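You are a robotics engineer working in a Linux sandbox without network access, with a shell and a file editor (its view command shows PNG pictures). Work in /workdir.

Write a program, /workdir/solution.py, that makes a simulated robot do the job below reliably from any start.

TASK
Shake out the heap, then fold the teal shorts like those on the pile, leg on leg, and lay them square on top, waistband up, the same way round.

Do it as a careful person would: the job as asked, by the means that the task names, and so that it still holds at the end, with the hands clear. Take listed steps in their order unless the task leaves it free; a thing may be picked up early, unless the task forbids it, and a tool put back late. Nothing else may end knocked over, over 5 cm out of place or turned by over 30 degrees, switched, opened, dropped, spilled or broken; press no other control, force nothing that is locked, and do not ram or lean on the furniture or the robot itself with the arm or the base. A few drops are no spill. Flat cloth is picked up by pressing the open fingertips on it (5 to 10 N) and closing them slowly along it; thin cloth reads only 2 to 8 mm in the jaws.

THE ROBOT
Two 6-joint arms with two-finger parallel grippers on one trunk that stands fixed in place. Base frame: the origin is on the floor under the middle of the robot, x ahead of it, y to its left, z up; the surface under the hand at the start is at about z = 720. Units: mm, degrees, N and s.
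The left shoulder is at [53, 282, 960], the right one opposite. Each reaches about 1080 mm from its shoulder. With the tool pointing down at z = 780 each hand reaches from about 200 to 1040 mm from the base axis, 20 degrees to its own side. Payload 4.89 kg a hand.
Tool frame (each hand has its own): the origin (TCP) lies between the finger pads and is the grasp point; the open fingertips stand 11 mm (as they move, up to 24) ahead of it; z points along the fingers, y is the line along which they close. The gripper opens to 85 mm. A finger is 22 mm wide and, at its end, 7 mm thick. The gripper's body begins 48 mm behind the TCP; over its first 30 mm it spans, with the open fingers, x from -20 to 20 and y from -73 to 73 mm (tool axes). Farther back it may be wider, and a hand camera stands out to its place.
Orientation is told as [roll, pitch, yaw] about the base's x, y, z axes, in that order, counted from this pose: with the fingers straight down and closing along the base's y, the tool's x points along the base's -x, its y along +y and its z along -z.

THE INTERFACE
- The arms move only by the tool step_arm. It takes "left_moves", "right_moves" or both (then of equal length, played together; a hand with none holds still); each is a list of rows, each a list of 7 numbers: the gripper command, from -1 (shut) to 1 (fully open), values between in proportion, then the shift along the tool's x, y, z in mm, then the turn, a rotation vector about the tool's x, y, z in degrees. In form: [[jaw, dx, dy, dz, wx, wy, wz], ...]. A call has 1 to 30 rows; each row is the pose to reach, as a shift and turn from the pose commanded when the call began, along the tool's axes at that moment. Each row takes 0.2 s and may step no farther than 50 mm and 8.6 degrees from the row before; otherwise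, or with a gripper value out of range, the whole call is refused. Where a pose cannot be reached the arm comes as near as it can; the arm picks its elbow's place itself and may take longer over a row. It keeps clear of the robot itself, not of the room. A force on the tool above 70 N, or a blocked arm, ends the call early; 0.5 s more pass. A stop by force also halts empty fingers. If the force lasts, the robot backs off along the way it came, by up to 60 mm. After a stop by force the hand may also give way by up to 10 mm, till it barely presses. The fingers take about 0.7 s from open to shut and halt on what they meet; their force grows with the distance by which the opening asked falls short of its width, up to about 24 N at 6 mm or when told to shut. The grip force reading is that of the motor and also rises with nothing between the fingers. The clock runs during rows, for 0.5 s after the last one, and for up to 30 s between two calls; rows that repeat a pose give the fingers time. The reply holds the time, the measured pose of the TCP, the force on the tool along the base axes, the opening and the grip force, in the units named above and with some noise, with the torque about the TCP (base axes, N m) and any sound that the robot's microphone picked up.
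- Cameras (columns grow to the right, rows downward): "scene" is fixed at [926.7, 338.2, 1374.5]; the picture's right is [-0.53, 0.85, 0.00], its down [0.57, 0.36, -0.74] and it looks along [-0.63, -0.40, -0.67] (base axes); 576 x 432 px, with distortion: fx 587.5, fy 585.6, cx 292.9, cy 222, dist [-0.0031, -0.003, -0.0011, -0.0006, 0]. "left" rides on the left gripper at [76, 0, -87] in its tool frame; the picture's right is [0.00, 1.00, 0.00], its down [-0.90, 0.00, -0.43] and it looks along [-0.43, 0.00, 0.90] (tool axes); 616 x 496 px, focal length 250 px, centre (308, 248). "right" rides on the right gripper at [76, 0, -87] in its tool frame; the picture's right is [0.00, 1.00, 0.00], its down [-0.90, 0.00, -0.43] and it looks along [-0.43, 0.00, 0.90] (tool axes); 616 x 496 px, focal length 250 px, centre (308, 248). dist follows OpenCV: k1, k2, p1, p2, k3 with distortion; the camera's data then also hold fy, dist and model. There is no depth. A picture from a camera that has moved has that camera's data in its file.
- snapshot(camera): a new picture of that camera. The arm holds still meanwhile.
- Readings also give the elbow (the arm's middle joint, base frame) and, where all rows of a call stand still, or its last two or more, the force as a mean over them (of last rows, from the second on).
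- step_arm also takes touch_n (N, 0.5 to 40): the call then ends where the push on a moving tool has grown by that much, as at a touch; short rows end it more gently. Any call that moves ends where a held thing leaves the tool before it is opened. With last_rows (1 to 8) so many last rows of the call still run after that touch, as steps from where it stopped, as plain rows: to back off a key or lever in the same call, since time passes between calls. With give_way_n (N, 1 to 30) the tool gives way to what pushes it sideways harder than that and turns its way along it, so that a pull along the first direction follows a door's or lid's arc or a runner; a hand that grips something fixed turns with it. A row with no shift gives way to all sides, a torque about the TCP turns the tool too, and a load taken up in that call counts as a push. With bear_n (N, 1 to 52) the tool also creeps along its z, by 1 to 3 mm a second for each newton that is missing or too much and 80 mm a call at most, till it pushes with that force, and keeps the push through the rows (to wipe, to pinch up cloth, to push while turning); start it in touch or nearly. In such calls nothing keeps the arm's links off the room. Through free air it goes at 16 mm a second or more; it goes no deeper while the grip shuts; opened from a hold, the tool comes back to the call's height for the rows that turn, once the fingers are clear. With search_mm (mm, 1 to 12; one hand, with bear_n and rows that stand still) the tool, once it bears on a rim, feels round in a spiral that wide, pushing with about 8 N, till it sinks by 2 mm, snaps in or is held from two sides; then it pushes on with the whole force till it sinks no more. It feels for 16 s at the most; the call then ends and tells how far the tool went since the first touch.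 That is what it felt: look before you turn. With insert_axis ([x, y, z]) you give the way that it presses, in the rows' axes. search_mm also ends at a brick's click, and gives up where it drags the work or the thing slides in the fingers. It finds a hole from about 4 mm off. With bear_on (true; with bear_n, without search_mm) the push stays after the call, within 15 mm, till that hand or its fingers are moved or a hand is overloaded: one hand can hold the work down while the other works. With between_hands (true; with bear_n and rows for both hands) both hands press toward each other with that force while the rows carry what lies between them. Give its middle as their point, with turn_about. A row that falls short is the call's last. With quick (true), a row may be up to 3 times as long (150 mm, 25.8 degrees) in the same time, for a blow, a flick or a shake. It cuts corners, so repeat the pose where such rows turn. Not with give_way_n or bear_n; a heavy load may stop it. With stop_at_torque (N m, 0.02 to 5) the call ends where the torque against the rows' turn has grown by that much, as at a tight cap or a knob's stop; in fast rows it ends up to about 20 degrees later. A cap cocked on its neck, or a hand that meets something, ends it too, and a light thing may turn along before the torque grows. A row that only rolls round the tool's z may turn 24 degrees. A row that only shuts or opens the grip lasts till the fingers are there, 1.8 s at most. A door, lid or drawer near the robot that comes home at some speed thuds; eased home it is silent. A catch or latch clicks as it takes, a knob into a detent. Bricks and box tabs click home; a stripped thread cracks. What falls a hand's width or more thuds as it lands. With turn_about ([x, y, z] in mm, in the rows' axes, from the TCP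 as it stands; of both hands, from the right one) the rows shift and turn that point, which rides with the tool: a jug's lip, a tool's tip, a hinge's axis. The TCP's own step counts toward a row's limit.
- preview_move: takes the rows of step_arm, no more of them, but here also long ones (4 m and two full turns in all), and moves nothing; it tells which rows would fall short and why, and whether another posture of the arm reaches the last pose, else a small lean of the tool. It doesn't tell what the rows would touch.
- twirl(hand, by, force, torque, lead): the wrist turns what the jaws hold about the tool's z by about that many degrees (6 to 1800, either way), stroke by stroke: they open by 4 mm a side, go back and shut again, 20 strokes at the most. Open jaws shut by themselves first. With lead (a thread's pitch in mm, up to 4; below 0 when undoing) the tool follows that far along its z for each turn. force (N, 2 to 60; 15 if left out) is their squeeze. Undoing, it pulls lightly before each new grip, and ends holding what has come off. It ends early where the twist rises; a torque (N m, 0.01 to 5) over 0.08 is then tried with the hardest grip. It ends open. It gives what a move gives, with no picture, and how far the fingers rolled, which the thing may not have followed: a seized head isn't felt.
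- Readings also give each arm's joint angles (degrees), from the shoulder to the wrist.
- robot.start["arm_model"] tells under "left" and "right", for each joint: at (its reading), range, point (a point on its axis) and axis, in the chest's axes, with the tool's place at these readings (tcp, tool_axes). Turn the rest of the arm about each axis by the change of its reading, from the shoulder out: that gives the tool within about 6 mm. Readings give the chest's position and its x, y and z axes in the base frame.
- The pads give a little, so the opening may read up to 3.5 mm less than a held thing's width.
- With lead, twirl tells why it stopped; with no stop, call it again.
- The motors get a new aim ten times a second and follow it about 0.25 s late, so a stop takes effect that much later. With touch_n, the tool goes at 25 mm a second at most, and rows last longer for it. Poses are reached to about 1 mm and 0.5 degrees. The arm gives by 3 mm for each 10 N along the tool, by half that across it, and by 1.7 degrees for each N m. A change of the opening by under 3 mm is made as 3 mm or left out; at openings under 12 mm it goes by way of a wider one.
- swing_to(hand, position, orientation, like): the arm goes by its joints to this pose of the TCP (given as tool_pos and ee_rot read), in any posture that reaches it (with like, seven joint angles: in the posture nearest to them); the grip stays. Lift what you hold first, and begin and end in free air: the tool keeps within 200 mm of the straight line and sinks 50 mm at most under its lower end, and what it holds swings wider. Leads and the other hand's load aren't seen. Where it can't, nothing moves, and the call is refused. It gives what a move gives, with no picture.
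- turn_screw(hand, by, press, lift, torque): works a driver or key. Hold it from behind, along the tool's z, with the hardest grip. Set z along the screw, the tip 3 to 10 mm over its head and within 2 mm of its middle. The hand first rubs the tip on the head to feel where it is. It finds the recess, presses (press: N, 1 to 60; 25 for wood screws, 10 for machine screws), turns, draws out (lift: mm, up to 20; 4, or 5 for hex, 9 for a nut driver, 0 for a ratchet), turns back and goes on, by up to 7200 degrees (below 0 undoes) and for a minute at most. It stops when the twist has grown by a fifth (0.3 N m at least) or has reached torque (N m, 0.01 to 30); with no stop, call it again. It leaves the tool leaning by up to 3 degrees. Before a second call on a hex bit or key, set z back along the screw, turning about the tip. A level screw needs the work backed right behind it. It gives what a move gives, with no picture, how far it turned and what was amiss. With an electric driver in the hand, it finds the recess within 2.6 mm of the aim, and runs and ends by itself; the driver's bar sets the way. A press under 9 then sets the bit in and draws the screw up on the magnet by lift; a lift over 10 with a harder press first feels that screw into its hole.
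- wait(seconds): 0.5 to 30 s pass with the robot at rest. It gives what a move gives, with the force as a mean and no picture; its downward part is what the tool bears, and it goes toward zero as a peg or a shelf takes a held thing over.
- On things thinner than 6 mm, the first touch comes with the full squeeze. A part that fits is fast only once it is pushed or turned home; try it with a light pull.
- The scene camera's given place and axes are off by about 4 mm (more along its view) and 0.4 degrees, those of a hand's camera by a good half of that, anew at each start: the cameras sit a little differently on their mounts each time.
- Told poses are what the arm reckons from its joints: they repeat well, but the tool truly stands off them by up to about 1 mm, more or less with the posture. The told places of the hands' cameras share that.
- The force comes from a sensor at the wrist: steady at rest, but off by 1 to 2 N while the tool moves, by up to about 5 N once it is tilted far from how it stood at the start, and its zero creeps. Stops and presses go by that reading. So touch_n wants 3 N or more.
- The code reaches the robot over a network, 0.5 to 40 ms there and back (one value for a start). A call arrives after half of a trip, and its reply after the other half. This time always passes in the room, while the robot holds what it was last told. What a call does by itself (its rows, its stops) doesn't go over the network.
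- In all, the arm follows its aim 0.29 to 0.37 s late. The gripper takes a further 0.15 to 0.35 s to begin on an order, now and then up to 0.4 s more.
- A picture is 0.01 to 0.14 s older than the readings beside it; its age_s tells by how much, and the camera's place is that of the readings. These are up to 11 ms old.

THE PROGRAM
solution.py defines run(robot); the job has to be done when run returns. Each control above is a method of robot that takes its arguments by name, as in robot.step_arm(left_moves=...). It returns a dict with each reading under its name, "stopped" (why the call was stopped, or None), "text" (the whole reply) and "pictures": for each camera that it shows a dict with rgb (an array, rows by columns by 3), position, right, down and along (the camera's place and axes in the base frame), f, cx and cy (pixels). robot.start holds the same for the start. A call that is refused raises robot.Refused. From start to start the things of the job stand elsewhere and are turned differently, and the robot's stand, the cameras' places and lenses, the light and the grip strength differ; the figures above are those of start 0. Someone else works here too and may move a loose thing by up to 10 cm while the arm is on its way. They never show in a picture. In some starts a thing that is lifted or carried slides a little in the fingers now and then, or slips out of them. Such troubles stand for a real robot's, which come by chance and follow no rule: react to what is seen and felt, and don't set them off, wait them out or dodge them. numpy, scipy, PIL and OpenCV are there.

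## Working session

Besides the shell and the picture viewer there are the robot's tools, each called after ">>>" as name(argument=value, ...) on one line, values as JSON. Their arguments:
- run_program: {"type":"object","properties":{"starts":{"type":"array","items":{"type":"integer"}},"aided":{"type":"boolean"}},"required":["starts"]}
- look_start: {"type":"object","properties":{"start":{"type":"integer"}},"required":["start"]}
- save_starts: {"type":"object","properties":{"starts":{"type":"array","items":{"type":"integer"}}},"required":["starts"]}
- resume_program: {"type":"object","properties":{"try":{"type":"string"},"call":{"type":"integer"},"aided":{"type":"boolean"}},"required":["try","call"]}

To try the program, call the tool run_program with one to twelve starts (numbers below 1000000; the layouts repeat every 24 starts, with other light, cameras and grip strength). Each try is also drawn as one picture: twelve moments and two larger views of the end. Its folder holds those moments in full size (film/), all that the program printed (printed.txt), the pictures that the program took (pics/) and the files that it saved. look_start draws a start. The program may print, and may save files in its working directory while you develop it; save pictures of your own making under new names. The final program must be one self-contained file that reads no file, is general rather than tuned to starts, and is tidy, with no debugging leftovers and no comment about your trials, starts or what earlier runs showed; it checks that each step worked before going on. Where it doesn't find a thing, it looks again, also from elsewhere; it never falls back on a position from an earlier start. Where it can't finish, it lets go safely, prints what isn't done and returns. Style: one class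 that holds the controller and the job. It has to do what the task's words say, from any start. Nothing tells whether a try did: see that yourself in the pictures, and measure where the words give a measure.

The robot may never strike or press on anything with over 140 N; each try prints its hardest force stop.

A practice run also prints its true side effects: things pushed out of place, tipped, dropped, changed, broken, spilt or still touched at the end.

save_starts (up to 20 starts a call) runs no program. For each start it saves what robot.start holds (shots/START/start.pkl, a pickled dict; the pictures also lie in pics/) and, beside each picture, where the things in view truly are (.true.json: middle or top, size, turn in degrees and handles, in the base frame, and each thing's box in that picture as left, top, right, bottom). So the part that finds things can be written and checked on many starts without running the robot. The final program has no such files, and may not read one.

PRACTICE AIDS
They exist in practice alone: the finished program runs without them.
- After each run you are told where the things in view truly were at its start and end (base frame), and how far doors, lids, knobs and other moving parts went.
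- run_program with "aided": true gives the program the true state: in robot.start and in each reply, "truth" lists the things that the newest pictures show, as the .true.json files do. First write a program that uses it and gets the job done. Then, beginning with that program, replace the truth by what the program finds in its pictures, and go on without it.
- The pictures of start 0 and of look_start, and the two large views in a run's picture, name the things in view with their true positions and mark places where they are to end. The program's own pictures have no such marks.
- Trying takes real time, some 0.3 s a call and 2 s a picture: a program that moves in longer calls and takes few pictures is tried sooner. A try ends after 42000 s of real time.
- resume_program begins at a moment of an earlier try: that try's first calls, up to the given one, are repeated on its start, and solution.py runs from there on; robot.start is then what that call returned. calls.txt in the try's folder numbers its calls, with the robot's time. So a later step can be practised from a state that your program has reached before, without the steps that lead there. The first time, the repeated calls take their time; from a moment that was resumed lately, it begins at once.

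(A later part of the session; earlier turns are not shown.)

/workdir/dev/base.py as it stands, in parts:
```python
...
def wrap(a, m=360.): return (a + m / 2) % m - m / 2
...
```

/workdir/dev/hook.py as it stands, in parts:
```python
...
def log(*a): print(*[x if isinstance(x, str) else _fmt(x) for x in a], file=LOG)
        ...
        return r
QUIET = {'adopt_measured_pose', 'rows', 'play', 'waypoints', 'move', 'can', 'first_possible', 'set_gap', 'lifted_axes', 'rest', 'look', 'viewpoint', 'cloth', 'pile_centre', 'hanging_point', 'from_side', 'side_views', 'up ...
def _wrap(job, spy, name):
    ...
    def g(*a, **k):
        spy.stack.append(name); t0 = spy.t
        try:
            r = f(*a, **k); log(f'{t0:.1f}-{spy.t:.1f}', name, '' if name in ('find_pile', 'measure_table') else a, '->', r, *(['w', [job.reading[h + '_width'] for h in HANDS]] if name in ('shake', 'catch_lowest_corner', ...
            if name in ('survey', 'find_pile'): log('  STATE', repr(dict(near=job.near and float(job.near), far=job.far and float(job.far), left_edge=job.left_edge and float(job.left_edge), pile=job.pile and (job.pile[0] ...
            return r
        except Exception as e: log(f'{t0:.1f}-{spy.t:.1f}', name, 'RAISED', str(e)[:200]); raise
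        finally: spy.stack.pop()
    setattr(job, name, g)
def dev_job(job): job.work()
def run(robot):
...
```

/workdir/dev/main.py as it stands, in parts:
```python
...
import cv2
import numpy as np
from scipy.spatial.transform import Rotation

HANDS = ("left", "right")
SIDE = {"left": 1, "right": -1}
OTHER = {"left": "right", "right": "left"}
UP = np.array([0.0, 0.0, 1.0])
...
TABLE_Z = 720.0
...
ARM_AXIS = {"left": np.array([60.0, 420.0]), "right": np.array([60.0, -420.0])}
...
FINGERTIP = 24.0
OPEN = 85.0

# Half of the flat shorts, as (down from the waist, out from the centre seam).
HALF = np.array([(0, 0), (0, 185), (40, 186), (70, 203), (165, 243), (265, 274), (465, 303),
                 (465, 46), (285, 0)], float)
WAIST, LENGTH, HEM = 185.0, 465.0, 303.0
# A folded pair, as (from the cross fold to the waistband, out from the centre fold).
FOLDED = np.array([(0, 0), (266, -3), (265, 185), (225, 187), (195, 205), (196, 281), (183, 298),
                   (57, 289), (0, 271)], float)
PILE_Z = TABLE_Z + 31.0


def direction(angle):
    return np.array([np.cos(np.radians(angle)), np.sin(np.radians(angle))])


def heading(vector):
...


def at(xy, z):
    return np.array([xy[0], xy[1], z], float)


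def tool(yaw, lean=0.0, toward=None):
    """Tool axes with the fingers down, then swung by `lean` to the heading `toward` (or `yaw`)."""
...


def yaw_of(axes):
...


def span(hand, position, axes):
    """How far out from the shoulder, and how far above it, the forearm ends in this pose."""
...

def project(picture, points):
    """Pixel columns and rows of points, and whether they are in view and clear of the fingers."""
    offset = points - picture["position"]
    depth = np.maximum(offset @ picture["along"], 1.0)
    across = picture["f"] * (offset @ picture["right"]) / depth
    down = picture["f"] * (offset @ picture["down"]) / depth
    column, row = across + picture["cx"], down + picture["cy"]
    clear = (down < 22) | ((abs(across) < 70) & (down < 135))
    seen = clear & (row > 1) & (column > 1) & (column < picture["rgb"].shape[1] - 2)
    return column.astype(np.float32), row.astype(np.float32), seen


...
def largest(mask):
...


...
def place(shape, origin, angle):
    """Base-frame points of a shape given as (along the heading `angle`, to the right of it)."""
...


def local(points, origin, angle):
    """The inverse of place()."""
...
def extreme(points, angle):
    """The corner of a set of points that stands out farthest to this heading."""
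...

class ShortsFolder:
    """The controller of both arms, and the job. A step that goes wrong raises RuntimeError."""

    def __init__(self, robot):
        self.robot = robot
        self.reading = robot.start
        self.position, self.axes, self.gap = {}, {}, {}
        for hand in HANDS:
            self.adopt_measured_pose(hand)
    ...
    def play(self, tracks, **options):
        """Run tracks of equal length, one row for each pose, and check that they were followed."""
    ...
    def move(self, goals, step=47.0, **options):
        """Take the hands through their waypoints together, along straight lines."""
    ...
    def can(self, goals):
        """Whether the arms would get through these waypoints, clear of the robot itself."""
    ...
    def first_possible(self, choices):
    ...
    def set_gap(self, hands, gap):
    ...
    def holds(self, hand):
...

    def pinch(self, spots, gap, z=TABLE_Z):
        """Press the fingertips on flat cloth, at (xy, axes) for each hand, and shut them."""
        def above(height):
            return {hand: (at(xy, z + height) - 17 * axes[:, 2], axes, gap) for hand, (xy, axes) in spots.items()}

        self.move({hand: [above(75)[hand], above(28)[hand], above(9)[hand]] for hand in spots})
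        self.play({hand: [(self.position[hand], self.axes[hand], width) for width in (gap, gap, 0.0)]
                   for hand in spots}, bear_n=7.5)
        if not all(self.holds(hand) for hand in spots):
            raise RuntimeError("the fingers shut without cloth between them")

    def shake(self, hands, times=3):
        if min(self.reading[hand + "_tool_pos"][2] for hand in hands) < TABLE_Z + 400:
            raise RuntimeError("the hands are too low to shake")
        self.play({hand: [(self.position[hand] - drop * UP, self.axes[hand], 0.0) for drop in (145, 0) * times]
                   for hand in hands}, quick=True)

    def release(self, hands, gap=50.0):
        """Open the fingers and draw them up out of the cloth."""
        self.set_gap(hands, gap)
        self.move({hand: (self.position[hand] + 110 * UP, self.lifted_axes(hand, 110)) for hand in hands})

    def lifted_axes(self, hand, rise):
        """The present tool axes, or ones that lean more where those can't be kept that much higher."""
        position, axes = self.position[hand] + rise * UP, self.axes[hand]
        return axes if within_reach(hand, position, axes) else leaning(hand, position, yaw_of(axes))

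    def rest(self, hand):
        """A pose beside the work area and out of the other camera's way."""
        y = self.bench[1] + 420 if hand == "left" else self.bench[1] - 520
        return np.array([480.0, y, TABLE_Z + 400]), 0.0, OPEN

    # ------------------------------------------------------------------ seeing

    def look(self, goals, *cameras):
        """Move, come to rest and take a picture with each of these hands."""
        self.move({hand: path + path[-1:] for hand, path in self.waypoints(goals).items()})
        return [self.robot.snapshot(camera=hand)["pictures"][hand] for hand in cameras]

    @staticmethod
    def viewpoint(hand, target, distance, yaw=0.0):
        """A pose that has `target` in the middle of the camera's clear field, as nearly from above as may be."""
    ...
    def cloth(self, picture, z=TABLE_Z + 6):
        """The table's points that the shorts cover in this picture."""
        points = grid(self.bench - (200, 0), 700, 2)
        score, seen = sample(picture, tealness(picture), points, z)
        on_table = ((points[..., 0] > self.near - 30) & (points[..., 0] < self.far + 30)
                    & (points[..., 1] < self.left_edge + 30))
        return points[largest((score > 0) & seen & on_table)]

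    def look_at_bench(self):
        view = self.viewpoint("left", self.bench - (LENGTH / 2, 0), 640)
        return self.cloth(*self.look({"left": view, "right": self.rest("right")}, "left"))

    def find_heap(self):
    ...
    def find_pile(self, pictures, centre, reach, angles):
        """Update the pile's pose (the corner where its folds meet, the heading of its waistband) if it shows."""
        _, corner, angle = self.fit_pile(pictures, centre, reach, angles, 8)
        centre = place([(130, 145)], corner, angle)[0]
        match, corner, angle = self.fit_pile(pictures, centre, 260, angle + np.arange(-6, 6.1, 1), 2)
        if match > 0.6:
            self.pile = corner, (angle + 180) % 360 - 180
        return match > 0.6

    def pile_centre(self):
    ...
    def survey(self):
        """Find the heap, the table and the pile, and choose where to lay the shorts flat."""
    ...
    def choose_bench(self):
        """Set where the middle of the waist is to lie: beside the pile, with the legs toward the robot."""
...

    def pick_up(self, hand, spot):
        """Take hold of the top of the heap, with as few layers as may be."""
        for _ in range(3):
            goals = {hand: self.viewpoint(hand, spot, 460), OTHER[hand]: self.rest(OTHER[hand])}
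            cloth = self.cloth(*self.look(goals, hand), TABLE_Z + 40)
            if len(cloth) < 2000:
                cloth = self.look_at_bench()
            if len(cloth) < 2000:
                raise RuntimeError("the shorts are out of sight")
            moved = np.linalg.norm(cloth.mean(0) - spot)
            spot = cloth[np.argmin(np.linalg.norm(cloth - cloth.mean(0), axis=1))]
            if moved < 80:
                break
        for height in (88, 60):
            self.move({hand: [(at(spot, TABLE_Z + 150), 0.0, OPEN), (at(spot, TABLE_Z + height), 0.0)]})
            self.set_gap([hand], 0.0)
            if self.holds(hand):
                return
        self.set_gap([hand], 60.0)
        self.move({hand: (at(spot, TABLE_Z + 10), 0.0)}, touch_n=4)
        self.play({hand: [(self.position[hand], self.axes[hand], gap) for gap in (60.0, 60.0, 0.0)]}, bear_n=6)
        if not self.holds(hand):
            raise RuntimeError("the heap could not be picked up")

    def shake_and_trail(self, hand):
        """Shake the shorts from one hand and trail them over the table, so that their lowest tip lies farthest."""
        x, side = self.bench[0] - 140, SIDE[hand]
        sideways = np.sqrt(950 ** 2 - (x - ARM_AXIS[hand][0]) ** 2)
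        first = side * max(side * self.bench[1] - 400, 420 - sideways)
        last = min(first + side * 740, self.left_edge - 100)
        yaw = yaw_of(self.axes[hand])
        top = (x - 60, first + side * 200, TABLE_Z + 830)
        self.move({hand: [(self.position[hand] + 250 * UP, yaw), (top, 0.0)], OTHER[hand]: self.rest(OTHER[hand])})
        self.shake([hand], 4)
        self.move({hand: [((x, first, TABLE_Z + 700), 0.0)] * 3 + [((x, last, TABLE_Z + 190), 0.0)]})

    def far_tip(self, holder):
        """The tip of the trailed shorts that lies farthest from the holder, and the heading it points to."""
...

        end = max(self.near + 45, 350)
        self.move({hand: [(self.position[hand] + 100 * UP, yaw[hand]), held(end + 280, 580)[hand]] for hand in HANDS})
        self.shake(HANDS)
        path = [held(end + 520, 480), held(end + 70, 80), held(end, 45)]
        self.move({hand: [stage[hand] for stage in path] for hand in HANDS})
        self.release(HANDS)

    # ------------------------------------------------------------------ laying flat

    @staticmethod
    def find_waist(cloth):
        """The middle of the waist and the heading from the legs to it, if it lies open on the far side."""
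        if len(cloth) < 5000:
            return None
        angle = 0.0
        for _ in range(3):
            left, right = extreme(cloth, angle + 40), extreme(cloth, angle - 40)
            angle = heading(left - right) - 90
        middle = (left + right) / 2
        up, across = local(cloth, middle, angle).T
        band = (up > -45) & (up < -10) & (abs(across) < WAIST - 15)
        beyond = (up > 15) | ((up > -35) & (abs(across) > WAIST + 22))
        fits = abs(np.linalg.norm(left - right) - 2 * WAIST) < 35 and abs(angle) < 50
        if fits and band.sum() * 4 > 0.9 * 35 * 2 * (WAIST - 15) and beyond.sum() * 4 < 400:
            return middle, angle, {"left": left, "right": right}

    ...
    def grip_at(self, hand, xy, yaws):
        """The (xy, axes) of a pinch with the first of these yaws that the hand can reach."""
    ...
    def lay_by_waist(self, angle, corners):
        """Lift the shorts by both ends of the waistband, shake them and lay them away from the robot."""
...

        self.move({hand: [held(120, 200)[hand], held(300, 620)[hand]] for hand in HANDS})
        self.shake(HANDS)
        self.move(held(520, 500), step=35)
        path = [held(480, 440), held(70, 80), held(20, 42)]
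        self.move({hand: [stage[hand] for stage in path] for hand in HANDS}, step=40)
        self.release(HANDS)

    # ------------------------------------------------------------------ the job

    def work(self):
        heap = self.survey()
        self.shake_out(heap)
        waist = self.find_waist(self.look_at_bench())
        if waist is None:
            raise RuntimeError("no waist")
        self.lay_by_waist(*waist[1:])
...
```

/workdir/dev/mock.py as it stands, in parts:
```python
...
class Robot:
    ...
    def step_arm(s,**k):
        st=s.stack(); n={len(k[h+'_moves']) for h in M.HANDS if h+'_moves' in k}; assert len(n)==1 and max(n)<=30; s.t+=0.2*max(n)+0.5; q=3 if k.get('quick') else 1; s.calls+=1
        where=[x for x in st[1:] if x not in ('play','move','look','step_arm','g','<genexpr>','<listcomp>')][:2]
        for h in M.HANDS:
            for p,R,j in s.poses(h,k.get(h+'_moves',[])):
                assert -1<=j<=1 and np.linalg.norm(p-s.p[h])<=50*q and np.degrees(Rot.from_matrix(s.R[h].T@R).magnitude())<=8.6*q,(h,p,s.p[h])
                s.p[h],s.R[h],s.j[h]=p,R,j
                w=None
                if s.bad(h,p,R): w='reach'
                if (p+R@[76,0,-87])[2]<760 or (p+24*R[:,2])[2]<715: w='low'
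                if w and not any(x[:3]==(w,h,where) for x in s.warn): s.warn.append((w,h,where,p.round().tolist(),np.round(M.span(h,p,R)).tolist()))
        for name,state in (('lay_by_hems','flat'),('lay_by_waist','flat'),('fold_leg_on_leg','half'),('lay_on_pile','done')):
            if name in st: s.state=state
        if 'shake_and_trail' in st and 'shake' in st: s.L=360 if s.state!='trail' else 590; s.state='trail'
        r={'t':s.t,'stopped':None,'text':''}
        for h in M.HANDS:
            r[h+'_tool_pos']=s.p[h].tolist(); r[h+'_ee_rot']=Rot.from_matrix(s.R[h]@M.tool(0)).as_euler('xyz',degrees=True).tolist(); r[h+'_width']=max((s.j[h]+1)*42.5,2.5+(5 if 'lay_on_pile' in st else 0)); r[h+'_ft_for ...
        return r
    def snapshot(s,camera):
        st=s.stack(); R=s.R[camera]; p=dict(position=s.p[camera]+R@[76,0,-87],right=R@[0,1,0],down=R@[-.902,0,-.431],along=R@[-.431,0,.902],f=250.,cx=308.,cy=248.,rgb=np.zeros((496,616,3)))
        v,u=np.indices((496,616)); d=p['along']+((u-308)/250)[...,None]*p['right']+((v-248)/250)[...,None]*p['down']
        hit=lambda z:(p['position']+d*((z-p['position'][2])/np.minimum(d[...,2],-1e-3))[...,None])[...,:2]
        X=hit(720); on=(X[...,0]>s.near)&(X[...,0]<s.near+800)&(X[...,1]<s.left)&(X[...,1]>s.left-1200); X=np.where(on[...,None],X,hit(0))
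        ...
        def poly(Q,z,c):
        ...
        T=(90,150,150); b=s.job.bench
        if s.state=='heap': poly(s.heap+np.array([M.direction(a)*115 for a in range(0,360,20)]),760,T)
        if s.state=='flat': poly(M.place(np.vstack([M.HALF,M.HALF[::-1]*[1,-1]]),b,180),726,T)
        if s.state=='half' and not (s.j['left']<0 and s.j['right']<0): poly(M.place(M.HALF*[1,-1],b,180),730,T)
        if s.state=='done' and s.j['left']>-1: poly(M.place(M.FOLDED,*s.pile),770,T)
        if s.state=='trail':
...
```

View /workdir/pics/m.png

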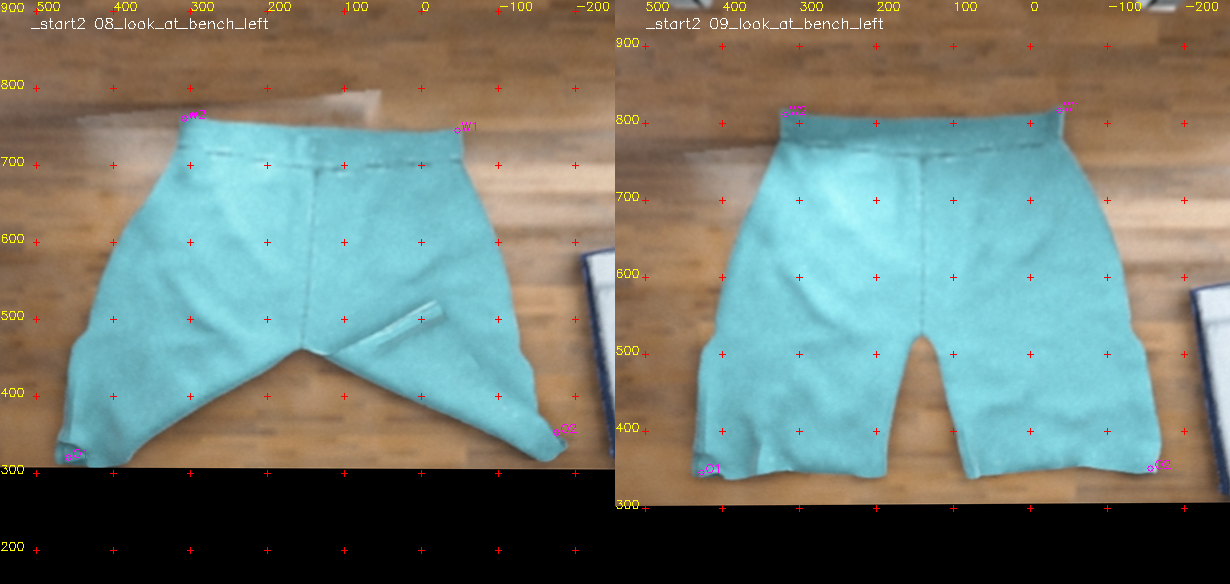

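```bash
cd /workdir && cp dev/main.py dev/main_v1.py && python3 - <<'P'
import re
s=open('dev/main.py').read()
s=s.replace('''import numpy as np
from scipy.spatial.transform import Rotation
''','''import numpy as np
from scipy.ndimage import binary_fill_holes
from scipy.optimize import least_squares
from scipy.spatial import cKDTree
from scipy.spatial.transform import Rotation
''')
s=s.replace('''# Half of the flat shorts, as (down from the waist, out from the centre seam).
HALF = np.array([(0, 0), (0, 185), (40, 186), (70, 203), (165, 243), (265, 274), (465, 303),
                 (465, 46), (285, 0)], float)
WAIST, LENGTH, HEM = 185.0, 465.0, 303.0
''','''# Half of the flat shorts, as (up from the waist, out from the centre seam), and the whole of them.
HALF = np.array([(0, 0), (0, 183), (-40, 184), (-70, 203), (-165, 243), (-265, 274), (-465, 303),
                 (-465, 52), (-285, 10)], float)
FLAT = np.vstack([HALF[1:], HALF[:0:-1] * (1, -1)])
WAIST, LENGTH, HEM, CROSS_FOLD = 183.0, 465.0, 303.0, 263.0
''')
s=s.replace('''def at(xy, z):''','''def wrap(angle):
    return (angle + 180) % 360 - 180


def at(xy, z):''')
s=s.replace("(angle + 180) % 360 - 180\n        return match","wrap(angle)\n        return match")
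s=s.replace('''def project(picture, points):''','''def fingertips_at(hand, tip, yaw, least=0, pitch=0.0):
    """The pose with the shut fingertips at `tip`, leaning about their closing line as the reach demands.

    `pitch` swings the fingers toward the robot on top of that.
    """
    swing = Rotation.from_euler("y", pitch, degrees=True).as_matrix()
    outward = np.sign(direction(yaw) @ (tip[:2] - ARM_AXIS[hand]))
    for lean in range(least, 70, 3):
        axes = swing @ tool(yaw, outward * lean)
        position = tip - FINGERTIP * axes[:, 2]
        if np.hypot(*span(hand, position, axes)) < 788:
            break
    return position, axes


def project(picture, points):''')
s=s.replace('''class ShortsFolder:''','''def tip_near(cloth, point):
    """The tip of the cloth next to a point on its edge, and the heading it points to."""
    distance = np.linalg.norm(cloth - point, axis=1)
    angle = heading(point - cloth[distance < 60].mean(0))
    return extreme(cloth[distance < 40], angle), angle


def outline(cloth):
    return cloth[cKDTree(cloth).query_ball_point(cloth, 2.5, return_length=True) < 5]


def fit_shape(shape, cloth, origin, angle):
    """The (origin, angle) of the shape that fits the cloth best, and the largest gap between their outlines."""
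    rim, sides = outline(cloth), np.roll(shape, -1, 0) - shape

    def gaps(pose):
        offsets = local(rim, pose[:2], pose[2])[:, None] - shape
        parts = np.clip((offsets * sides).sum(-1) / (sides ** 2).sum(-1), 0, 1)
        return np.linalg.norm(offsets - parts[..., None] * sides, axis=-1).min(1)

    pose = least_squares(gaps, [*origin, angle], loss="soft_l1", f_scale=4.0, max_nfev=60).x
    missing = cKDTree(rim).query(place(shape, pose[:2], pose[2]))[0]
    return pose[:2], pose[2], max(gaps(pose).max(), missing.max())


class ShortsFolder:''')
s=s.replace('''    def pinch(self, spots, gap, z=TABLE_Z):''','''    def check_hold(self, hands):
        if not all(self.holds(hand) for hand in hands):
            raise RuntimeError("there is no cloth between the fingers")

    def pinch(self, spots, gap, z=TABLE_Z):''')
s=s.replace('''        if not all(self.holds(hand) for hand in spots):
            raise RuntimeError("the fingers shut without cloth between them")
''','''        self.check_hold(spots)
''')
a=s.index('    def shake(self'); b=s.index('    def release(')
s=s[:a]+'''    def shake(self, hands, times=3, stroke=(0, 0, -145)):
        if min(self.reading[hand + "_tool_pos"][2] for hand in hands) < TABLE_Z + 400:
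            raise RuntimeError("the hands are too low to shake")
        self.play({hand: [(self.position[hand] + shift, self.axes[hand], 0.0) for shift in (stroke, 0) * times]
                   for hand in hands}, quick=True)
        self.check_hold(hands)

'''+s[b:]
s=s.replace('''    # ------------------------------------------------------------------ seeing
''','''    def let_go(self):
        """Put down on the bench whatever the hands still hold, and take them out of the way."""
        holders = [hand for hand in HANDS if self.holds(hand)]
        spots = {hand: self.bench + (-LENGTH / 2, SIDE[hand] * 110) for hand in holders}
        steps = (
            lambda: self.release([hand for hand in HANDS if hand not in holders], OPEN),
            lambda: self.move({hand: [(self.position[hand] + 150 * UP, 0.0), (at(spots[hand], TABLE_Z + 450), 0.0),
                                      (at(spots[hand], TABLE_Z + 120), 0.0)]
                               if hand in holders else self.rest(hand) for hand in HANDS}),
            lambda: self.release(HANDS, OPEN),
            lambda: self.move({hand: self.rest(hand) for hand in HANDS}))
        for step in steps:
            try:
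                step()
            except (RuntimeError, self.robot.Refused) as trouble:
                print("While letting go:", trouble)

    # ------------------------------------------------------------------ seeing
''')
s=s.replace('''        return points[largest((score > 0) & seen & on_table)]
''','''        cloth = points[binary_fill_holes(largest((score > 0) & seen & on_table))]
        if len(cloth) < 2000:
            raise RuntimeError("the shorts are out of sight")
        return cloth
''')
s=s.replace('''    def look_at_bench(self):
        view = self.viewpoint("left", self.bench - (LENGTH / 2, 0), 640)
        return self.cloth(*self.look({"left": view, "right": self.rest("right")}, "left"))
''','''    def look_at_bench(self, offset=0.0, distance=640):
        """The cloth on the bench as the left camera sees it, while the right one checks on the pile."""
        views = {"left": self.viewpoint("left", self.bench - (LENGTH / 2, offset), distance), "right": self.pile_view()}
        left, right = self.look(views, *HANDS)
        self.find_pile([right], self.pile_centre(), 400, self.pile[1] + np.arange(-30, 31, 10))
        return self.cloth(left)

    def pile_view(self):
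        return self.viewpoint("right", self.pile_centre(), 500)
''')
a=s.index('    def pick_up(self'); b=s.index('    def shake_and_trail(')
s=s[:a]+'''    def pick_up(self, hand, spot):
        """Take hold of the top of the heap, with as few layers as may be."""
        for _ in range(3):
            goals = {hand: self.viewpoint(hand, spot, 520), OTHER[hand]: self.rest(OTHER[hand])}
            cloth = self.cloth(*self.look(goals, hand), TABLE_Z + 40)
            moved = np.linalg.norm(cloth.mean(0) - spot)
            spot = cloth[np.argmin(np.linalg.norm(cloth - cloth.mean(0), axis=1))]
            if moved < 80:
                break
        above = at(spot, TABLE_Z + 170), 0.0
        for height in (82, 58, None):
            self.move({hand: [(*above, OPEN), (at(spot, TABLE_Z + (height or 70)), 0.0, OPEN if height else 60.0)]})
            if height:
                self.set_gap([hand], 0.0)
            else:
                self.move({hand: (at(spot, TABLE_Z + 10), 0.0)}, touch_n=4)
                self.play({hand: [(self.position[hand], self.axes[hand], gap) for gap in (60.0, 60.0, 0.0)]}, bear_n=6)
            if self.holds(hand):
                self.move({hand: above})
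            if self.holds(hand):
                return
        raise RuntimeError("the heap could not be picked up")

'''+s[b:]
a=s.index('        if len(cloth) < 2000:\n            raise RuntimeError("the trailed'); b=s.index('    # ------------------------------------------------------------------ laying flat')
s=s[:a]+'''        return tip_near(cloth, cloth[np.argmax(np.linalg.norm(cloth - held, axis=1))])

    def pinch_tips(self, tips):
        """Pinch the corners given as (tip, the heading it points to) for each hand."""
        spots = {}
        for hand, (tip, angle) in tips.items():
            yaw = wrap(angle - SIDE[hand] * 90)
            yaw = yaw if abs(yaw) < 115 else wrap(yaw + 180)
            spots[hand] = self.grip_at(hand, tip - 7 * direction(angle), yaw + np.array([0, 20, -20, 40, -40]))
        self.pinch(spots, 50.0)

    def shake_out(self, spot):
        """Shake the heap out from corner to corner, and lay it down between both hands."""
        holder = "left" if self.bench[1] > -50 else "right"
        self.pick_up(holder, spot)
        for _ in range(5):
            self.shake_and_trail(holder)
            tip = self.far_tip(holder)
            self.check_hold([holder])
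            if np.linalg.norm(at(tip[0], TABLE_Z) - self.position[holder]) > 560:
                self.pinch_tips({OTHER[holder]: tip})
                return self.lay_by_ends(570)
            self.move({OTHER[holder]: self.rest(OTHER[holder]), holder: (self.position[holder] - 110 * UP, 0.0)})
            self.release([holder], OPEN)
            self.pinch_tips({holder: tip})
        raise RuntimeError("the shorts did not come untangled")

    def lay_by_ends(self, width):
        """Shake the shorts between both hands, slack and then spread, and draw them toward the robot."""
        def held(x, height, apart=width):
            return {hand: (at((x, self.bench[1] + SIDE[hand] * apart / 2), TABLE_Z + height), 0.0) for hand in HANDS}

        end = max(self.near + 45, 350)
        self.move({hand: [(self.position[hand] + 100 * UP, yaw_of(self.axes[hand])), held(end + 180, 740, 300)[hand]]
                   for hand in HANDS})
        self.shake(HANDS, 3, (100, 0, -105))
        self.move(held(end + 280, 600))
        self.shake(HANDS)
        path = [held(end + 520, 480), held(end + 70, 80), held(end, 45)]
        self.move({hand: [stage[hand] for stage in path] for hand in HANDS})
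        self.release(HANDS)

    def take_both_legs(self, cloth):
        """Lay the shorts down anew by both legs. If one end was the waist, the other leg lies beyond that end."""
        corners = {hand: extreme(cloth, SIDE[hand] * 115) for hand in HANDS}
        far = extreme(cloth, 0)
        if np.ptp(cloth[cloth[:, 0] > far[0] - 45, 1]) < 260:
            corners[min(HANDS, key=lambda hand: np.linalg.norm(corners[hand] - far))] = far
        self.pinch_tips({hand: tip_near(cloth, corner) for hand, corner in corners.items()})
        self.lay_by_ends(min(np.linalg.norm(corners["left"] - corners["right"]), 570))

'''+s[b:]
s=s.replace('''        if len(cloth) < 5000:
            return None
        angle = 0.0''','''        angle = 0.0''')
a=s.index('    # ------------------------------------------------------------------ the job')
s=s[:a]+'''    def lay_flat(self, spot):
        """Get the shorts to lie flat on the bench; returns the cloth and the heading of its waist."""
        self.shake_out(spot)
        for _ in range(7):
            cloth = self.look_at_bench()
            waist = self.find_waist(cloth)
            self.choose_bench()
            if waist is None:
                self.take_both_legs(cloth)
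                continue
            _, angle, gap = fit_shape(FLAT, cloth, *waist[:2])
            if gap < 30:
                return cloth, angle
            self.lay_by_waist(*waist[1:])
        raise RuntimeError("the shorts did not come to lie flat")

    # ------------------------------------------------------------------ folding

    @staticmethod
    def fold_path(hand, source, target, angle, down, least):
        """The pinch and the arc that take a corner of the left side onto its mate; `down` is 1 at the waist, -1 at the hem."""
        for skew in (0, 15, 30, 45):
            along, inside = 25 - skew * 0.3, 8 + skew * 0.08
            turn = -down * skew
            start = place([(-down * along, inside)], source, angle)[0]
            end = place([(-down * along, -inside)], target, angle)[0] + 14 * direction(angle + 90 - turn)
            path = []
            for phase in np.linspace(0, np.pi, 10):
                height = 18 + 0.27 * np.linalg.norm(end - start) * np.sin(phase)
                tip = at(start + (end - start) * (1 - np.cos(phase)) / 2, TABLE_Z + height)
                path.append(fingertips_at(hand, tip, angle + turn * np.cos(phase), least))
            if max(axes[2, 2] for _, axes in path) < -np.cos(np.radians(max(least + 1, 20 + skew / 2))):
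                return start, path

    def plan_fold(self, cloth, angle):
        """For each hand the spot to pinch and the path to follow, or None where the arms can't do it."""
        waist = extreme(cloth, angle + 40), extreme(cloth, angle - 40), angle, 1
        hem = extreme(cloth, angle + 140), extreme(cloth, angle - 140), angle, -1
        for least in (0, 15, 30):
            for ends in ((waist, hem), (hem, waist)):
                plan = {hand: self.fold_path(hand, *end, least) for hand, end in zip(HANDS, ends)}
                if all(plan.values()) and self.can({hand: self.entry(hand, path[0]) + path
                                                    for hand, (_, path) in plan.items()}):
                    return plan

    def entry(self, hand, pose):
        """The way to a pinch on the left side, keeping low so that one arm passes under the other."""
        position, axes = pose
        aside = (0, -260 if hand == "right" else 0, 100)
        return [(position + aside, axes, 55.0), (position + (0, 0, 55), axes, 55.0)]

    def draw_leg_in(self, cloth, angle):
        """Swing the left leg toward the right one by its inner corner, to bring its outer corner within reach."""
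        outer = extreme(cloth, angle + 140)
        leg = cloth[np.linalg.norm(cloth - outer, axis=1) < HEM]
        spot = place([(22, -8)], extreme(leg, angle - 140), angle)[0]
        pull = np.clip(np.linalg.norm(outer - ARM_AXIS["right"]) - 990, 60, 190)
        self.move({"right": self.rest("right")})
        self.pinch({"left": self.grip_at("left", spot, [angle])}, 45.0)
        path = [(at(spot + part * pull * direction(angle - 90), TABLE_Z + 55), angle) for part in (0, 1)]
        self.move({"left": path}, step=30)
        self.release(["left"])

    def fold_leg_on_leg(self, cloth, angle):
        """Fold the left half onto the right one; returns the pose of the folded half."""
        origin = extreme(cloth, angle - 40) + WAIST * direction(angle + 90)
        plan = self.plan_fold(cloth, angle)
        if plan is None:
            self.draw_leg_in(cloth, angle)
            plan = self.plan_fold(self.look_at_bench(), angle)
        if plan is None:
            raise RuntimeError("the arms can't reach the left side of the shorts")
        self.move({hand: self.entry(hand, path[0]) for hand, (_, path) in plan.items()})
        self.pinch({hand: (spot, path[0][1]) for hand, (spot, path) in plan.items()}, 55.0)
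        self.move({hand: path[1:] for hand, (_, path) in plan.items()})
        self.check_hold(HANDS)
        self.release(HANDS)
        origin, angle, gap = fit_shape(HALF, self.look_at_bench(HEM / 2, 520), origin, angle)
        if gap > 30:
            raise RuntimeError("the legs do not lie on each other")
        return origin, angle

    def pile_path(self, pitch):
        """The hands' waypoints that draw the hanging shorts onto the pile, waistband on top."""
        corner, angle = self.pile
        return {hand: [fingertips_at(hand, at(place([(30 + ahead, out)], corner, angle)[0], PILE_Z + height),
                                     angle - SIDE[hand] * 90, pitch=pitch * part)
                       for ahead, height, part in ((300, 286, 0), (175, 156, 0.4), (60, 56, 1), (0, 21, 1))]
                for hand, out in zip(HANDS, GRIPS)}

    def lay_on_pile(self, origin, angle):
        """Lift the shorts along the cross fold, so that both ends hang down, and draw them onto the pile."""
        spots = dict(zip(HANDS, place([(-CROSS_FOLD, out) for out in GRIPS], origin, angle)))
        self.pinch({hand: self.grip_at(hand, spot, [angle - SIDE[hand] * 90]) for hand, spot in spots.items()}, 70.0)
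        self.move({hand: fingertips_at(hand, at(spot, PILE_Z + 300), angle - SIDE[hand] * 90)
                   for hand, spot in spots.items()})
        known, hover = self.pile, {hand: path[0] for hand, path in self.pile_path(0).items()}
        self.move(hover, step=30)
        self.find_pile(self.look(hover, *HANDS), self.pile_centre(), 400, known[1] + np.arange(-30, 31, 10))
        if np.linalg.norm(self.pile_centre() - place([(130, 145)], *known)[0]) < 15:
            self.pile = known
        self.move(self.first_possible(self.pile_path(pitch) for pitch in (0, 15, 25, 35, 45)), step=40)
        self.check_hold(HANDS)
        self.release(HANDS, 40.0)

    def measure_result(self):
        """How far the edges of the folded shorts lie from those of the pile, and their gap to the wanted outline."""
        picture, = self.look({"left": self.rest("left"), "right": self.pile_view()}, "right")
        cloth = self.cloth(picture, PILE_Z + 12)
        points = local(cloth, *self.pile)
        edges = np.array([points.min(0) - FOLDED.min(0), points.max(0) - FOLDED.max(0)])
        return edges, fit_shape(FOLDED, cloth, *self.pile)

    # ------------------------------------------------------------------ the job

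    def work(self):
        spot = self.survey()
        for _ in range(3):
            try:
                self.lay_on_pile(*self.fold_leg_on_leg(*self.lay_flat(spot)))
                self.measure_result()
                return
            except (RuntimeError, self.robot.Refused) as trouble:
                print("Starting over:", trouble)
                self.let_go()
                spot = self.bench - (LENGTH / 2, 0)


def run(robot):
    ShortsFolder(robot).work()
'''
s=s.replace("PILE_Z = TABLE_Z + 31.0\n","PILE_Z = TABLE_Z + 31.0\n# Where the left and the right hand hold the cross fold, out from the centre fold.\nGRIPS = (25.0, 249.0)\n")
open('dev/main.py','w').write(s)
h=open('dev/hook.py').read()
h=h.replace("'holds', 'work'}","'holds', 'work', 'check_hold', 'entry', 'fold_path', 'pile_path', 'pile_view', 'choose_bench', 'look_at_bench', 'pinch', 'find_heap', 'measure_table'}")
h=h.replace("'' if name in ('find_pile', 'measure_table') else a, '->', r,","'' if name in ('find_pile', 'measure_table') else a, '->', (r and {k: (v[0], round(np.degrees(np.arccos(-v[1][0][1][2, 2]))), round(yaw_of(v[1][0][1]))) for k, v in r.items()}) if name == 'plan_fold' else job.pile if name == 'find_pile' and r else r,")
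h=h.replace("if name in ('survey', 'find_pile'): log(","if name in ('survey',): log(")
h=h.replace("def dev_job(job)","""_fit = fit_shape
def fit_shape(shape, *a):
    r = _fit(shape, *a); log('  fit', 'FLAT' if shape is FLAT else 'HALF' if shape is HALF else 'FOLDED', r); return r
def dev_job(job)""")
open('dev/hook.py','w').write(h)
m=open('dev/mock.py').read()
m=m.replace("(('lay_by_hems','flat'),('lay_by_waist','flat'),('fold_leg_on_leg','half'),('lay_on_pile','done')):\n            if name in st: s.state=state","(('lay_by_ends','hem'),('lay_by_waist','flat'),('fold_leg_on_leg','half'),('lay_on_pile','done'),('draw_leg_in','in')):\n            if name in st and 'release' in st: s.state=state")
m=m.replace("if s.state=='flat': poly(M.place(np.vstack([M.HALF,M.HALF[::-1]*[1,-1]]),b,180),726,T)","""if s.state=='flat': poly(M.place(M.FLAT,b,0),726,T)
        if s.state=='in': poly(M.place(M.FLAT+np.c_[0*M.FLAT[:,0],np.where(M.FLAT[:,1]<-50,-M.FLAT[:,0]/465*np.clip(np.linalg.norm(b+(-465,303)-(60,-420))-990,60,190),0)],b,0),726,T)
        if s.state=='hem': poly(M.place(np.array([(0,183),(-50,186),(-420,300),(-290,0),(-420,-300),(-50,-186),(0,-183)]),b-(60,0),0),726,T)""")
m=m.replace("poly(M.place(M.HALF*[1,-1],b,180),730,T)","poly(M.place(M.HALF,b,0),730,T)")
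open('dev/mock.py','w').write(m)
P
cat dev/main.py dev/hook.py > solution.py; time python3 dev/mock.py 2>&1 | cut -c1-330
```

```text
/workdir/solution.py:802: RuntimeWarning: invalid value encountered in arccos
  r = f(*a, **k); log(f'{t0:.1f}-{spy.t:.1f}', name, '' if name in ('find_pile', 'measure_table') else a, '->', (r and {k: (v[0], round(np.degrees(np.arccos(-v[1][0][1][2, 2]))), round(yaw_of(v[1][0][1]))) for k, v in r.items()}) if name == 'plan_fold' else job.pile if name == 'find_pile' and r else r, *(['w', [job.reading[h + '
EXC cannot convert float NaN to integer
0 in 100 45 [815. 273.]
Starting over: the arms can't reach the place
EXC max() iterable argument is empty
1 half 117 50 [896. 110.] ('reach', 'left', ['lay_on_pile', 'work'], [803.0, -267.0, 1048.0], [806.0, 144.0])
2 done 125 54 [815. 145.]
EXC cannot convert float NaN to integer
3 in 100 45 [815. 319.]
EXC cannot convert float NaN to integer
4 flat 91 38 [815.  80.]
EXC cannot convert float NaN to integer
5 flat 91 38 [815. 110.]
6 done 125 54 [815. 173.]
7 done 124 54 [815.  79.]
EXC cannot convert float NaN to integer
8 flat 91 38 [815. 102.]
9 done 124 54 [815. 106.]
10 done 125 54 [815. 262.]
11 done 123 54 [815. 148.]
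12 done 127 54 [ 815. -114.]
13 done 125 54 [815.  60.]
14 done 125 54 [815. 197.]
15 done 125 54 [815. 114.]
16 done 125 54 [815. 151.]
17 done 125 54 [815. 138.]
18 done 136 61 [832. 424.]
19 done 125 54 [815. 202.]
20 done 125 54 [815. 203.]
21 done 125 54 [815. 229.]
22 done 124 54 [964. 143.]
23 done 125 54 [815. 200.]
real	0m34.425s
user	0m32.309s
sys	0m2.831s
```

```bash
cd /workdir && python3 - <<'P'
s=open('dev/main.py').read()
a=s.index('def fingertips_at('); b=s.index('def project(')
s=s[:a]+'''def fingertips_at(hand, tip, yaw, least=0, level=True, pitch=0.0):
    """The pose with the shut fingertips at `tip`, leaning outward as the reach demands.

    With `level` it leans only about the fingers' closing line; `pitch` swings them toward the robot.
    """
    swing = Rotation.from_euler("y", pitch, degrees=True).as_matrix()
    toward = heading(tip[:2] - ARM_AXIS[hand])
    if level:
        toward = yaw if abs(wrap(toward - yaw)) < 90 else yaw + 180
    for lean in range(least, 70, 3):
        axes = swing @ tool(yaw, lean, toward)
        position = tip - FINGERTIP * axes[:, 2]
        if np.hypot(*span(hand, position, axes)) < 788:
            break
    return position, axes


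'''+s[b:]
s=s.replace("angle - SIDE[hand] * 90, pitch=pitch * part)","angle - SIDE[hand] * 90, level=False, pitch=pitch * part)")
s=s.replace("at(spot, PILE_Z + 300), angle - SIDE[hand] * 90)","at(spot, PILE_Z + 300), angle - SIDE[hand] * 90, level=False)")
s=s.replace("""            lambda: self.release([hand for hand in HANDS if hand not in holders], OPEN),
            lambda: self.move({hand: [(self.position[hand] + 150 * UP, 0.0), (at(spots[hand], TABLE_Z + 450), 0.0),
                                      (at(spots[hand], TABLE_Z + 120), 0.0)]
""","""            lambda: self.move({hand: (self.position[hand] + 120 * UP, self.lifted_axes(hand, 120),
                                      0.0 if hand in holders else 50.0) for hand in HANDS}, step=25),
            lambda: self.move({hand: [(at(spots[hand], TABLE_Z + height), 0.0) for height in (450, 450, 120)]
""")
open('dev/main.py','w').write(s)
h=open('dev/hook.py').read()
h=h.replace("np.arccos(-v[1][0][1][2, 2])","np.arccos(min(1, -v[1][0][1][2, 2]))")
open('dev/hook.py','w').write(h)
P
cat dev/main.py dev/hook.py > solution.py; python3 dev/mock.py 0 1 3 4 5 8 12 18 22 2>&1 | cut -c1-330; for n in 2 10 18 22 12; do python3 dev/mock.py $n >/dev/null; grep -E "plan_fold" /tmp/mock/log.txt | cut -c1-200; done
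```

```text
0 done 134 61 [815. 273.]
1 done 126 54 [896. 110.]
3 done 134 61 [815. 319.]
4 done 126 54 [815.  80.]
5 done 125 54 [815. 110.]
8 done 126 54 [815. 102.]
12 done 127 54 [ 815. -114.]
18 done 136 61 [832. 424.]
22 done 123 54 [964. 143.]
90.8-90.8 plan_fold (<(56309, 2)>, 0.02) -> {left:([790, 318], 0, 0), right:([376, 436], 12, 0)}
90.6-90.6 plan_fold (<(56332, 2)>, 0.02) -> {left:([790, 436], 0, 0), right:([362, 550], 39, 45)}
89.8-89.8 plan_fold (<(56322, 2)>, 0.02) -> None
102.1-102.1 plan_fold (<(46463, 2)>, 0.02) -> {left:([807, 597], 0, 0), right:([379, 524], 30, 45)}
89.4-89.4 plan_fold (<(56305, 2)>, -0.03) -> {left:([938, 315], 30, 0), right:([520, 435], 30, 15)}
90.8-90.8 plan_fold (<(56303, 2)>, 0.08) -> {left:([376, 180], 0, 0), right:([790, 58], 0, 0)}
```

```bash
cd /workdir && cat dev/main.py dev/hook.py | cmp - solution.py && echo same && ls runs | tail -2
```

```text
same
017_start7
017_start9
```

>>> run_program(starts=[0,2,4,6,7,12,18,22], aided=true)

```text
start 0: the program ran to its end; ended at 355 s after 155 calls; force stops 0; side effects: none; picture: runs/018_start0/film.png
truly, at the start (base frame, mm): teal shorts middle [591.0, 151.0, 752.0], its own corners (two of the hem, then the upper outer ends) [[582.0, 199.0, 721.0], [483.0, 148.0, 721.0], [512.0, 36.0, 725.0], [648.0, 69.0, 723.0]], the middle of its top edge [529.0, 97.0, 721.0], 18% lying open; folded grey shorts middle [417.0, -249.0, 744.0], turned -74.0 degrees; folded blue shorts middle [404.0, -245.0, 728.0], turned -75.0 degrees
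truly, at the end (base frame, mm): teal shorts middle [579.0, 278.0, 725.0], its own corners (two of the hem, then the upper outer ends) [[353.0, 514.0, 739.0], [343.0, 3.0, 733.0], [816.0, 100.0, 728.0], [810.0, 454.0, 740.0]], the middle of its top edge [811.0, 290.0, 722.0], 89% lying open; folded grey shorts middle [417.0, -249.0, 744.0], turned -74.0 degrees; folded blue shorts middle [404.0, -245.0, 728.0], turned -75.0 degrees
Starting over: there is no cloth between the fingers
Starting over: stopped in row 13 (left hand): the held thing left the tool; the commanded pose is now the measured one
Starting over: the shorts did not come to lie flat

start 2: the program ran to its end; ended at 665 s after 280 calls; force stops 0; side effects: none; picture: runs/018_start2/film.png
truly, at the start (base frame, mm): teal shorts middle [632.0, 52.0, 752.0], its own corners (two of the hem, then the upper outer ends) [[652.0, 97.0, 721.0], [541.0, 110.0, 721.0], [502.0, 1.0, 725.0], [633.0, -48.0, 723.0]], the middle of its top edge [550.0, 43.0, 721.0], 18% lying open; folded grey shorts middle [473.0, -381.0, 744.0], turned -81.0 degrees; folded blue shorts middle [464.0, -381.0, 728.0], turned -82.0 degrees
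truly, at the end (base frame, mm): teal shorts middle [580.0, 126.0, 725.0], its own corners (two of the hem, then the upper outer ends) [[323.0, 358.0, 728.0], [362.0, -151.0, 724.0], [820.0, -39.0, 729.0], [799.0, 317.0, 739.0]], the middle of its top edge [818.0, 141.0, 721.0], 89% lying open; folded grey shorts middle [473.0, -381.0, 744.0], turned -81.0 degrees; folded blue shorts middle [464.0, -381.0, 728.0], turned -82.0 degrees
Starting over: the shorts did not come to lie flat
Starting over: the arms can't reach the left side of the shorts
Starting over: the arms can't reach the left side of the shorts

start 4: the program ran to its end; ended at 689 s after 279 calls; force stops 0; side effects: none; picture: runs/018_start4/film.png
truly, at the start (base frame, mm): teal shorts middle [577.0, 4.0, 752.0], its own corners (two of the hem, then the upper outer ends) [[582.0, 53.0, 721.0], [473.0, 32.0, 721.0], [469.0, -84.0, 725.0], [608.0, -91.0, 723.0]], the middle of its top edge [502.0, -30.0, 721.0], 18% lying open; folded grey shorts middle [309.0, -432.0, 744.0], turned -89.0 degrees; folded blue shorts middle [298.0, -438.0, 728.0], turned -90.0 degrees
truly, at the end (base frame, mm): teal shorts middle [581.0, 77.0, 725.0], its own corners (two of the hem, then the upper outer ends) [[345.0, 341.0, 728.0], [402.0, -138.0, 721.0], [817.0, -102.0, 740.0], [812.0, 251.0, 744.0]], the middle of its top edge [813.0, 75.0, 721.0], 88% lying open; folded grey shorts middle [309.0, -432.0, 744.0], turned -89.0 degrees; folded blue shorts middle [298.0, -438.0, 728.0], turned -90.0 degrees
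Starting over: the shorts did not come to lie flat
Starting over: stopped in row 3 (left hand): the held thing left the tool; the commanded pose is now the measured one
Starting over: the shorts did not come to lie flat

start 6: the program ran to its end; ended at 749 s after 293 calls; force stops 0; side effects: none; picture: runs/018_start6/film.png
truly, at the start (base frame, mm): teal shorts middle [668.0, 41.0, 752.0], its own corners (two of the hem, then the upper outer ends) [[695.0, 82.0, 721.0], [588.0, 115.0, 721.0], [531.0, 14.0, 725.0], [651.0, -58.0, 723.0]], the middle of its top edge [585.0, 46.0, 721.0], 18% lying open; folded grey shorts middle [501.0, -356.0, 744.0], turned -79.0 degrees; folded blue shorts middle [493.0, -355.0, 728.0], turned -80.0 degrees
truly, at the end (base frame, mm): teal shorts middle [662.0, 167.0, 736.0], its own corners (two of the hem, then the upper outer ends) [[601.0, 356.0, 749.0], [807.0, 15.0, 721.0], [610.0, -44.0, 728.0], [603.0, 187.0, 724.0]], the middle of its top edge [535.0, 87.0, 727.0], 40% lying open; folded grey shorts middle [501.0, -356.0, 744.0], turned -79.0 degrees; folded blue shorts middle [493.0, -355.0, 728.0], turned -80.0 degrees
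Starting over: the shorts did not come to lie flat
Starting over: the shorts did not come to lie flat
Starting over: there is no cloth between the fingers

start 7: the program ran to its end; ended at 884 s after 352 calls; force stops 0; side effects: none; picture: runs/018_start7/film.png
truly, at the start (base frame, mm): teal shorts middle [567.0, -66.0, 752.0], its own corners (two of the hem, then the upper outer ends) [[585.0, -20.0, 721.0], [474.0, -10.0, 721.0], [438.0, -120.0, 725.0], [570.0, -166.0, 723.0]], the middle of its top edge [485.0, -77.0, 721.0], 18% lying open; folded grey shorts middle [373.0, -434.0, 744.0], turned -88.0 degrees; folded blue shorts middle [363.0, -438.0, 728.0], turned -89.0 degrees
truly, at the end (base frame, mm): teal shorts middle [582.0, 90.0, 727.0], its own corners (two of the hem, then the upper outer ends) [[421.0, -147.0, 721.0], [420.0, 325.0, 721.0], [819.0, 258.0, 731.0], [813.0, -93.0, 736.0]], the middle of its top edge [814.0, 81.0, 725.0], 85% lying open; folded grey shorts middle [373.0, -434.0, 744.0], turned -88.0 degrees; folded blue shorts middle [363.0, -438.0, 728.0], turned -89.0 degrees
Starting over: the shorts did not come to lie flat
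Starting over: the shorts did not come to lie flat
Starting over: the shorts did not come to lie flat

start 12: the program ran to its end; ended at 623 s after 265 calls; force stops 0; side effects: none; picture: runs/018_start12/film.png
truly, at the start (base frame, mm): teal shorts middle [595.0, -290.0, 752.0], its own corners (two of the hem, then the upper outer ends) [[603.0, -241.0, 721.0], [493.0, -254.0, 721.0], [480.0, -369.0, 725.0], [619.0, -387.0, 723.0]], the middle of its top edge [517.0, -318.0, 721.0], 18% lying open; folded grey shorts middle [463.0, -694.0, 744.0], turned -75.0 degrees; folded blue shorts middle [452.0, -691.0, 728.0], turned -76.0 degrees
truly, at the end (base frame, mm): teal shorts middle [570.0, -144.0, 725.0], its own corners (two of the hem, then the upper outer ends) [[347.0, -406.0, 734.0], [308.0, 58.0, 735.0], [783.0, 56.0, 729.0], [815.0, -295.0, 740.0]], the middle of its top edge [811.0, -121.0, 725.0], 88% lying open; folded grey shorts middle [463.0, -694.0, 744.0], turned -75.0 degrees; folded blue shorts middle [452.0, -691.0, 728.0], turned -76.0 degrees
Starting over: the arms can't reach the left side of the shorts
Starting over: the shorts did not come to lie flat
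Starting over: the arms can't reach the left side of the shorts

start 18: the program ran to its end; ended at 483 s after 195 calls; force stops 0; side effects: none; picture: runs/018_start18/film.png
truly, at the start (base frame, mm): teal shorts middle [680.0, 356.0, 752.0], its own corners (two of the hem, then the upper outer ends) [[692.0, 404.0, 721.0], [581.0, 400.0, 721.0], [559.0, 287.0, 725.0], [696.0, 257.0, 723.0]], the middle of its top edge [600.0, 334.0, 721.0], 18% lying open; folded grey shorts middle [554.0, -70.0, 744.0], turned -92.0 degrees; folded blue shorts middle [543.0, -74.0, 728.0], turned -93.0 degrees
truly, at the end (base frame, mm): teal shorts middle [634.0, 416.0, 726.0], its own corners (two of the hem, then the upper outer ends) [[378.0, 671.0, 733.0], [506.0, 184.0, 721.0], [866.0, 265.0, 730.0], [848.0, 599.0, 740.0]], the middle of its top edge [862.0, 433.0, 721.0], 81% lying open; folded grey shorts middle [554.0, -70.0, 744.0], turned -92.0 degrees; folded blue shorts middle [543.0, -74.0, 728.0], turned -93.0 degrees
Starting over: a corner of the shorts is out of reach
Starting over: a corner of the shorts is out of reach
Starting over: a corner of the shorts is out of reach

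start 22: the program ran to its end; ended at 453 s after 185 calls; force stops 0; side effects: none; picture: runs/018_start22/film.png
truly, at the start (base frame, mm): teal shorts middle [784.0, 21.0, 752.0], its own corners (two of the hem, then the upper outer ends) [[802.0, 67.0, 721.0], [691.0, 77.0, 721.0], [655.0, -32.0, 725.0], [786.0, -79.0, 723.0]], the middle of its top edge [702.0, 10.0, 721.0], 18% lying open; folded grey shorts middle [660.0, -373.0, 744.0], turned -87.0 degrees; folded blue shorts middle [650.0, -377.0, 728.0], turned -88.0 degrees
truly, at the end (base frame, mm): teal shorts middle [713.0, 121.0, 725.0], its own corners (two of the hem, then the upper outer ends) [[469.0, 379.0, 735.0], [528.0, -91.0, 722.0], [952.0, -50.0, 732.0], [940.0, 301.0, 737.0]], the middle of its top edge [938.0, 124.0, 723.0], 88% lying open; folded grey shorts middle [660.0, -373.0, 744.0], turned -87.0 degrees; folded blue shorts middle [650.0, -377.0, 728.0], turned -88.0 degrees
Starting over: stopped in row 4 (right hand): the held thing left the tool; the commanded pose is now the measured one
While letting go: an arm fell short of its goal
Starting over: there is no cloth between the fingers
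Starting over: the shorts did not come to lie flat
```

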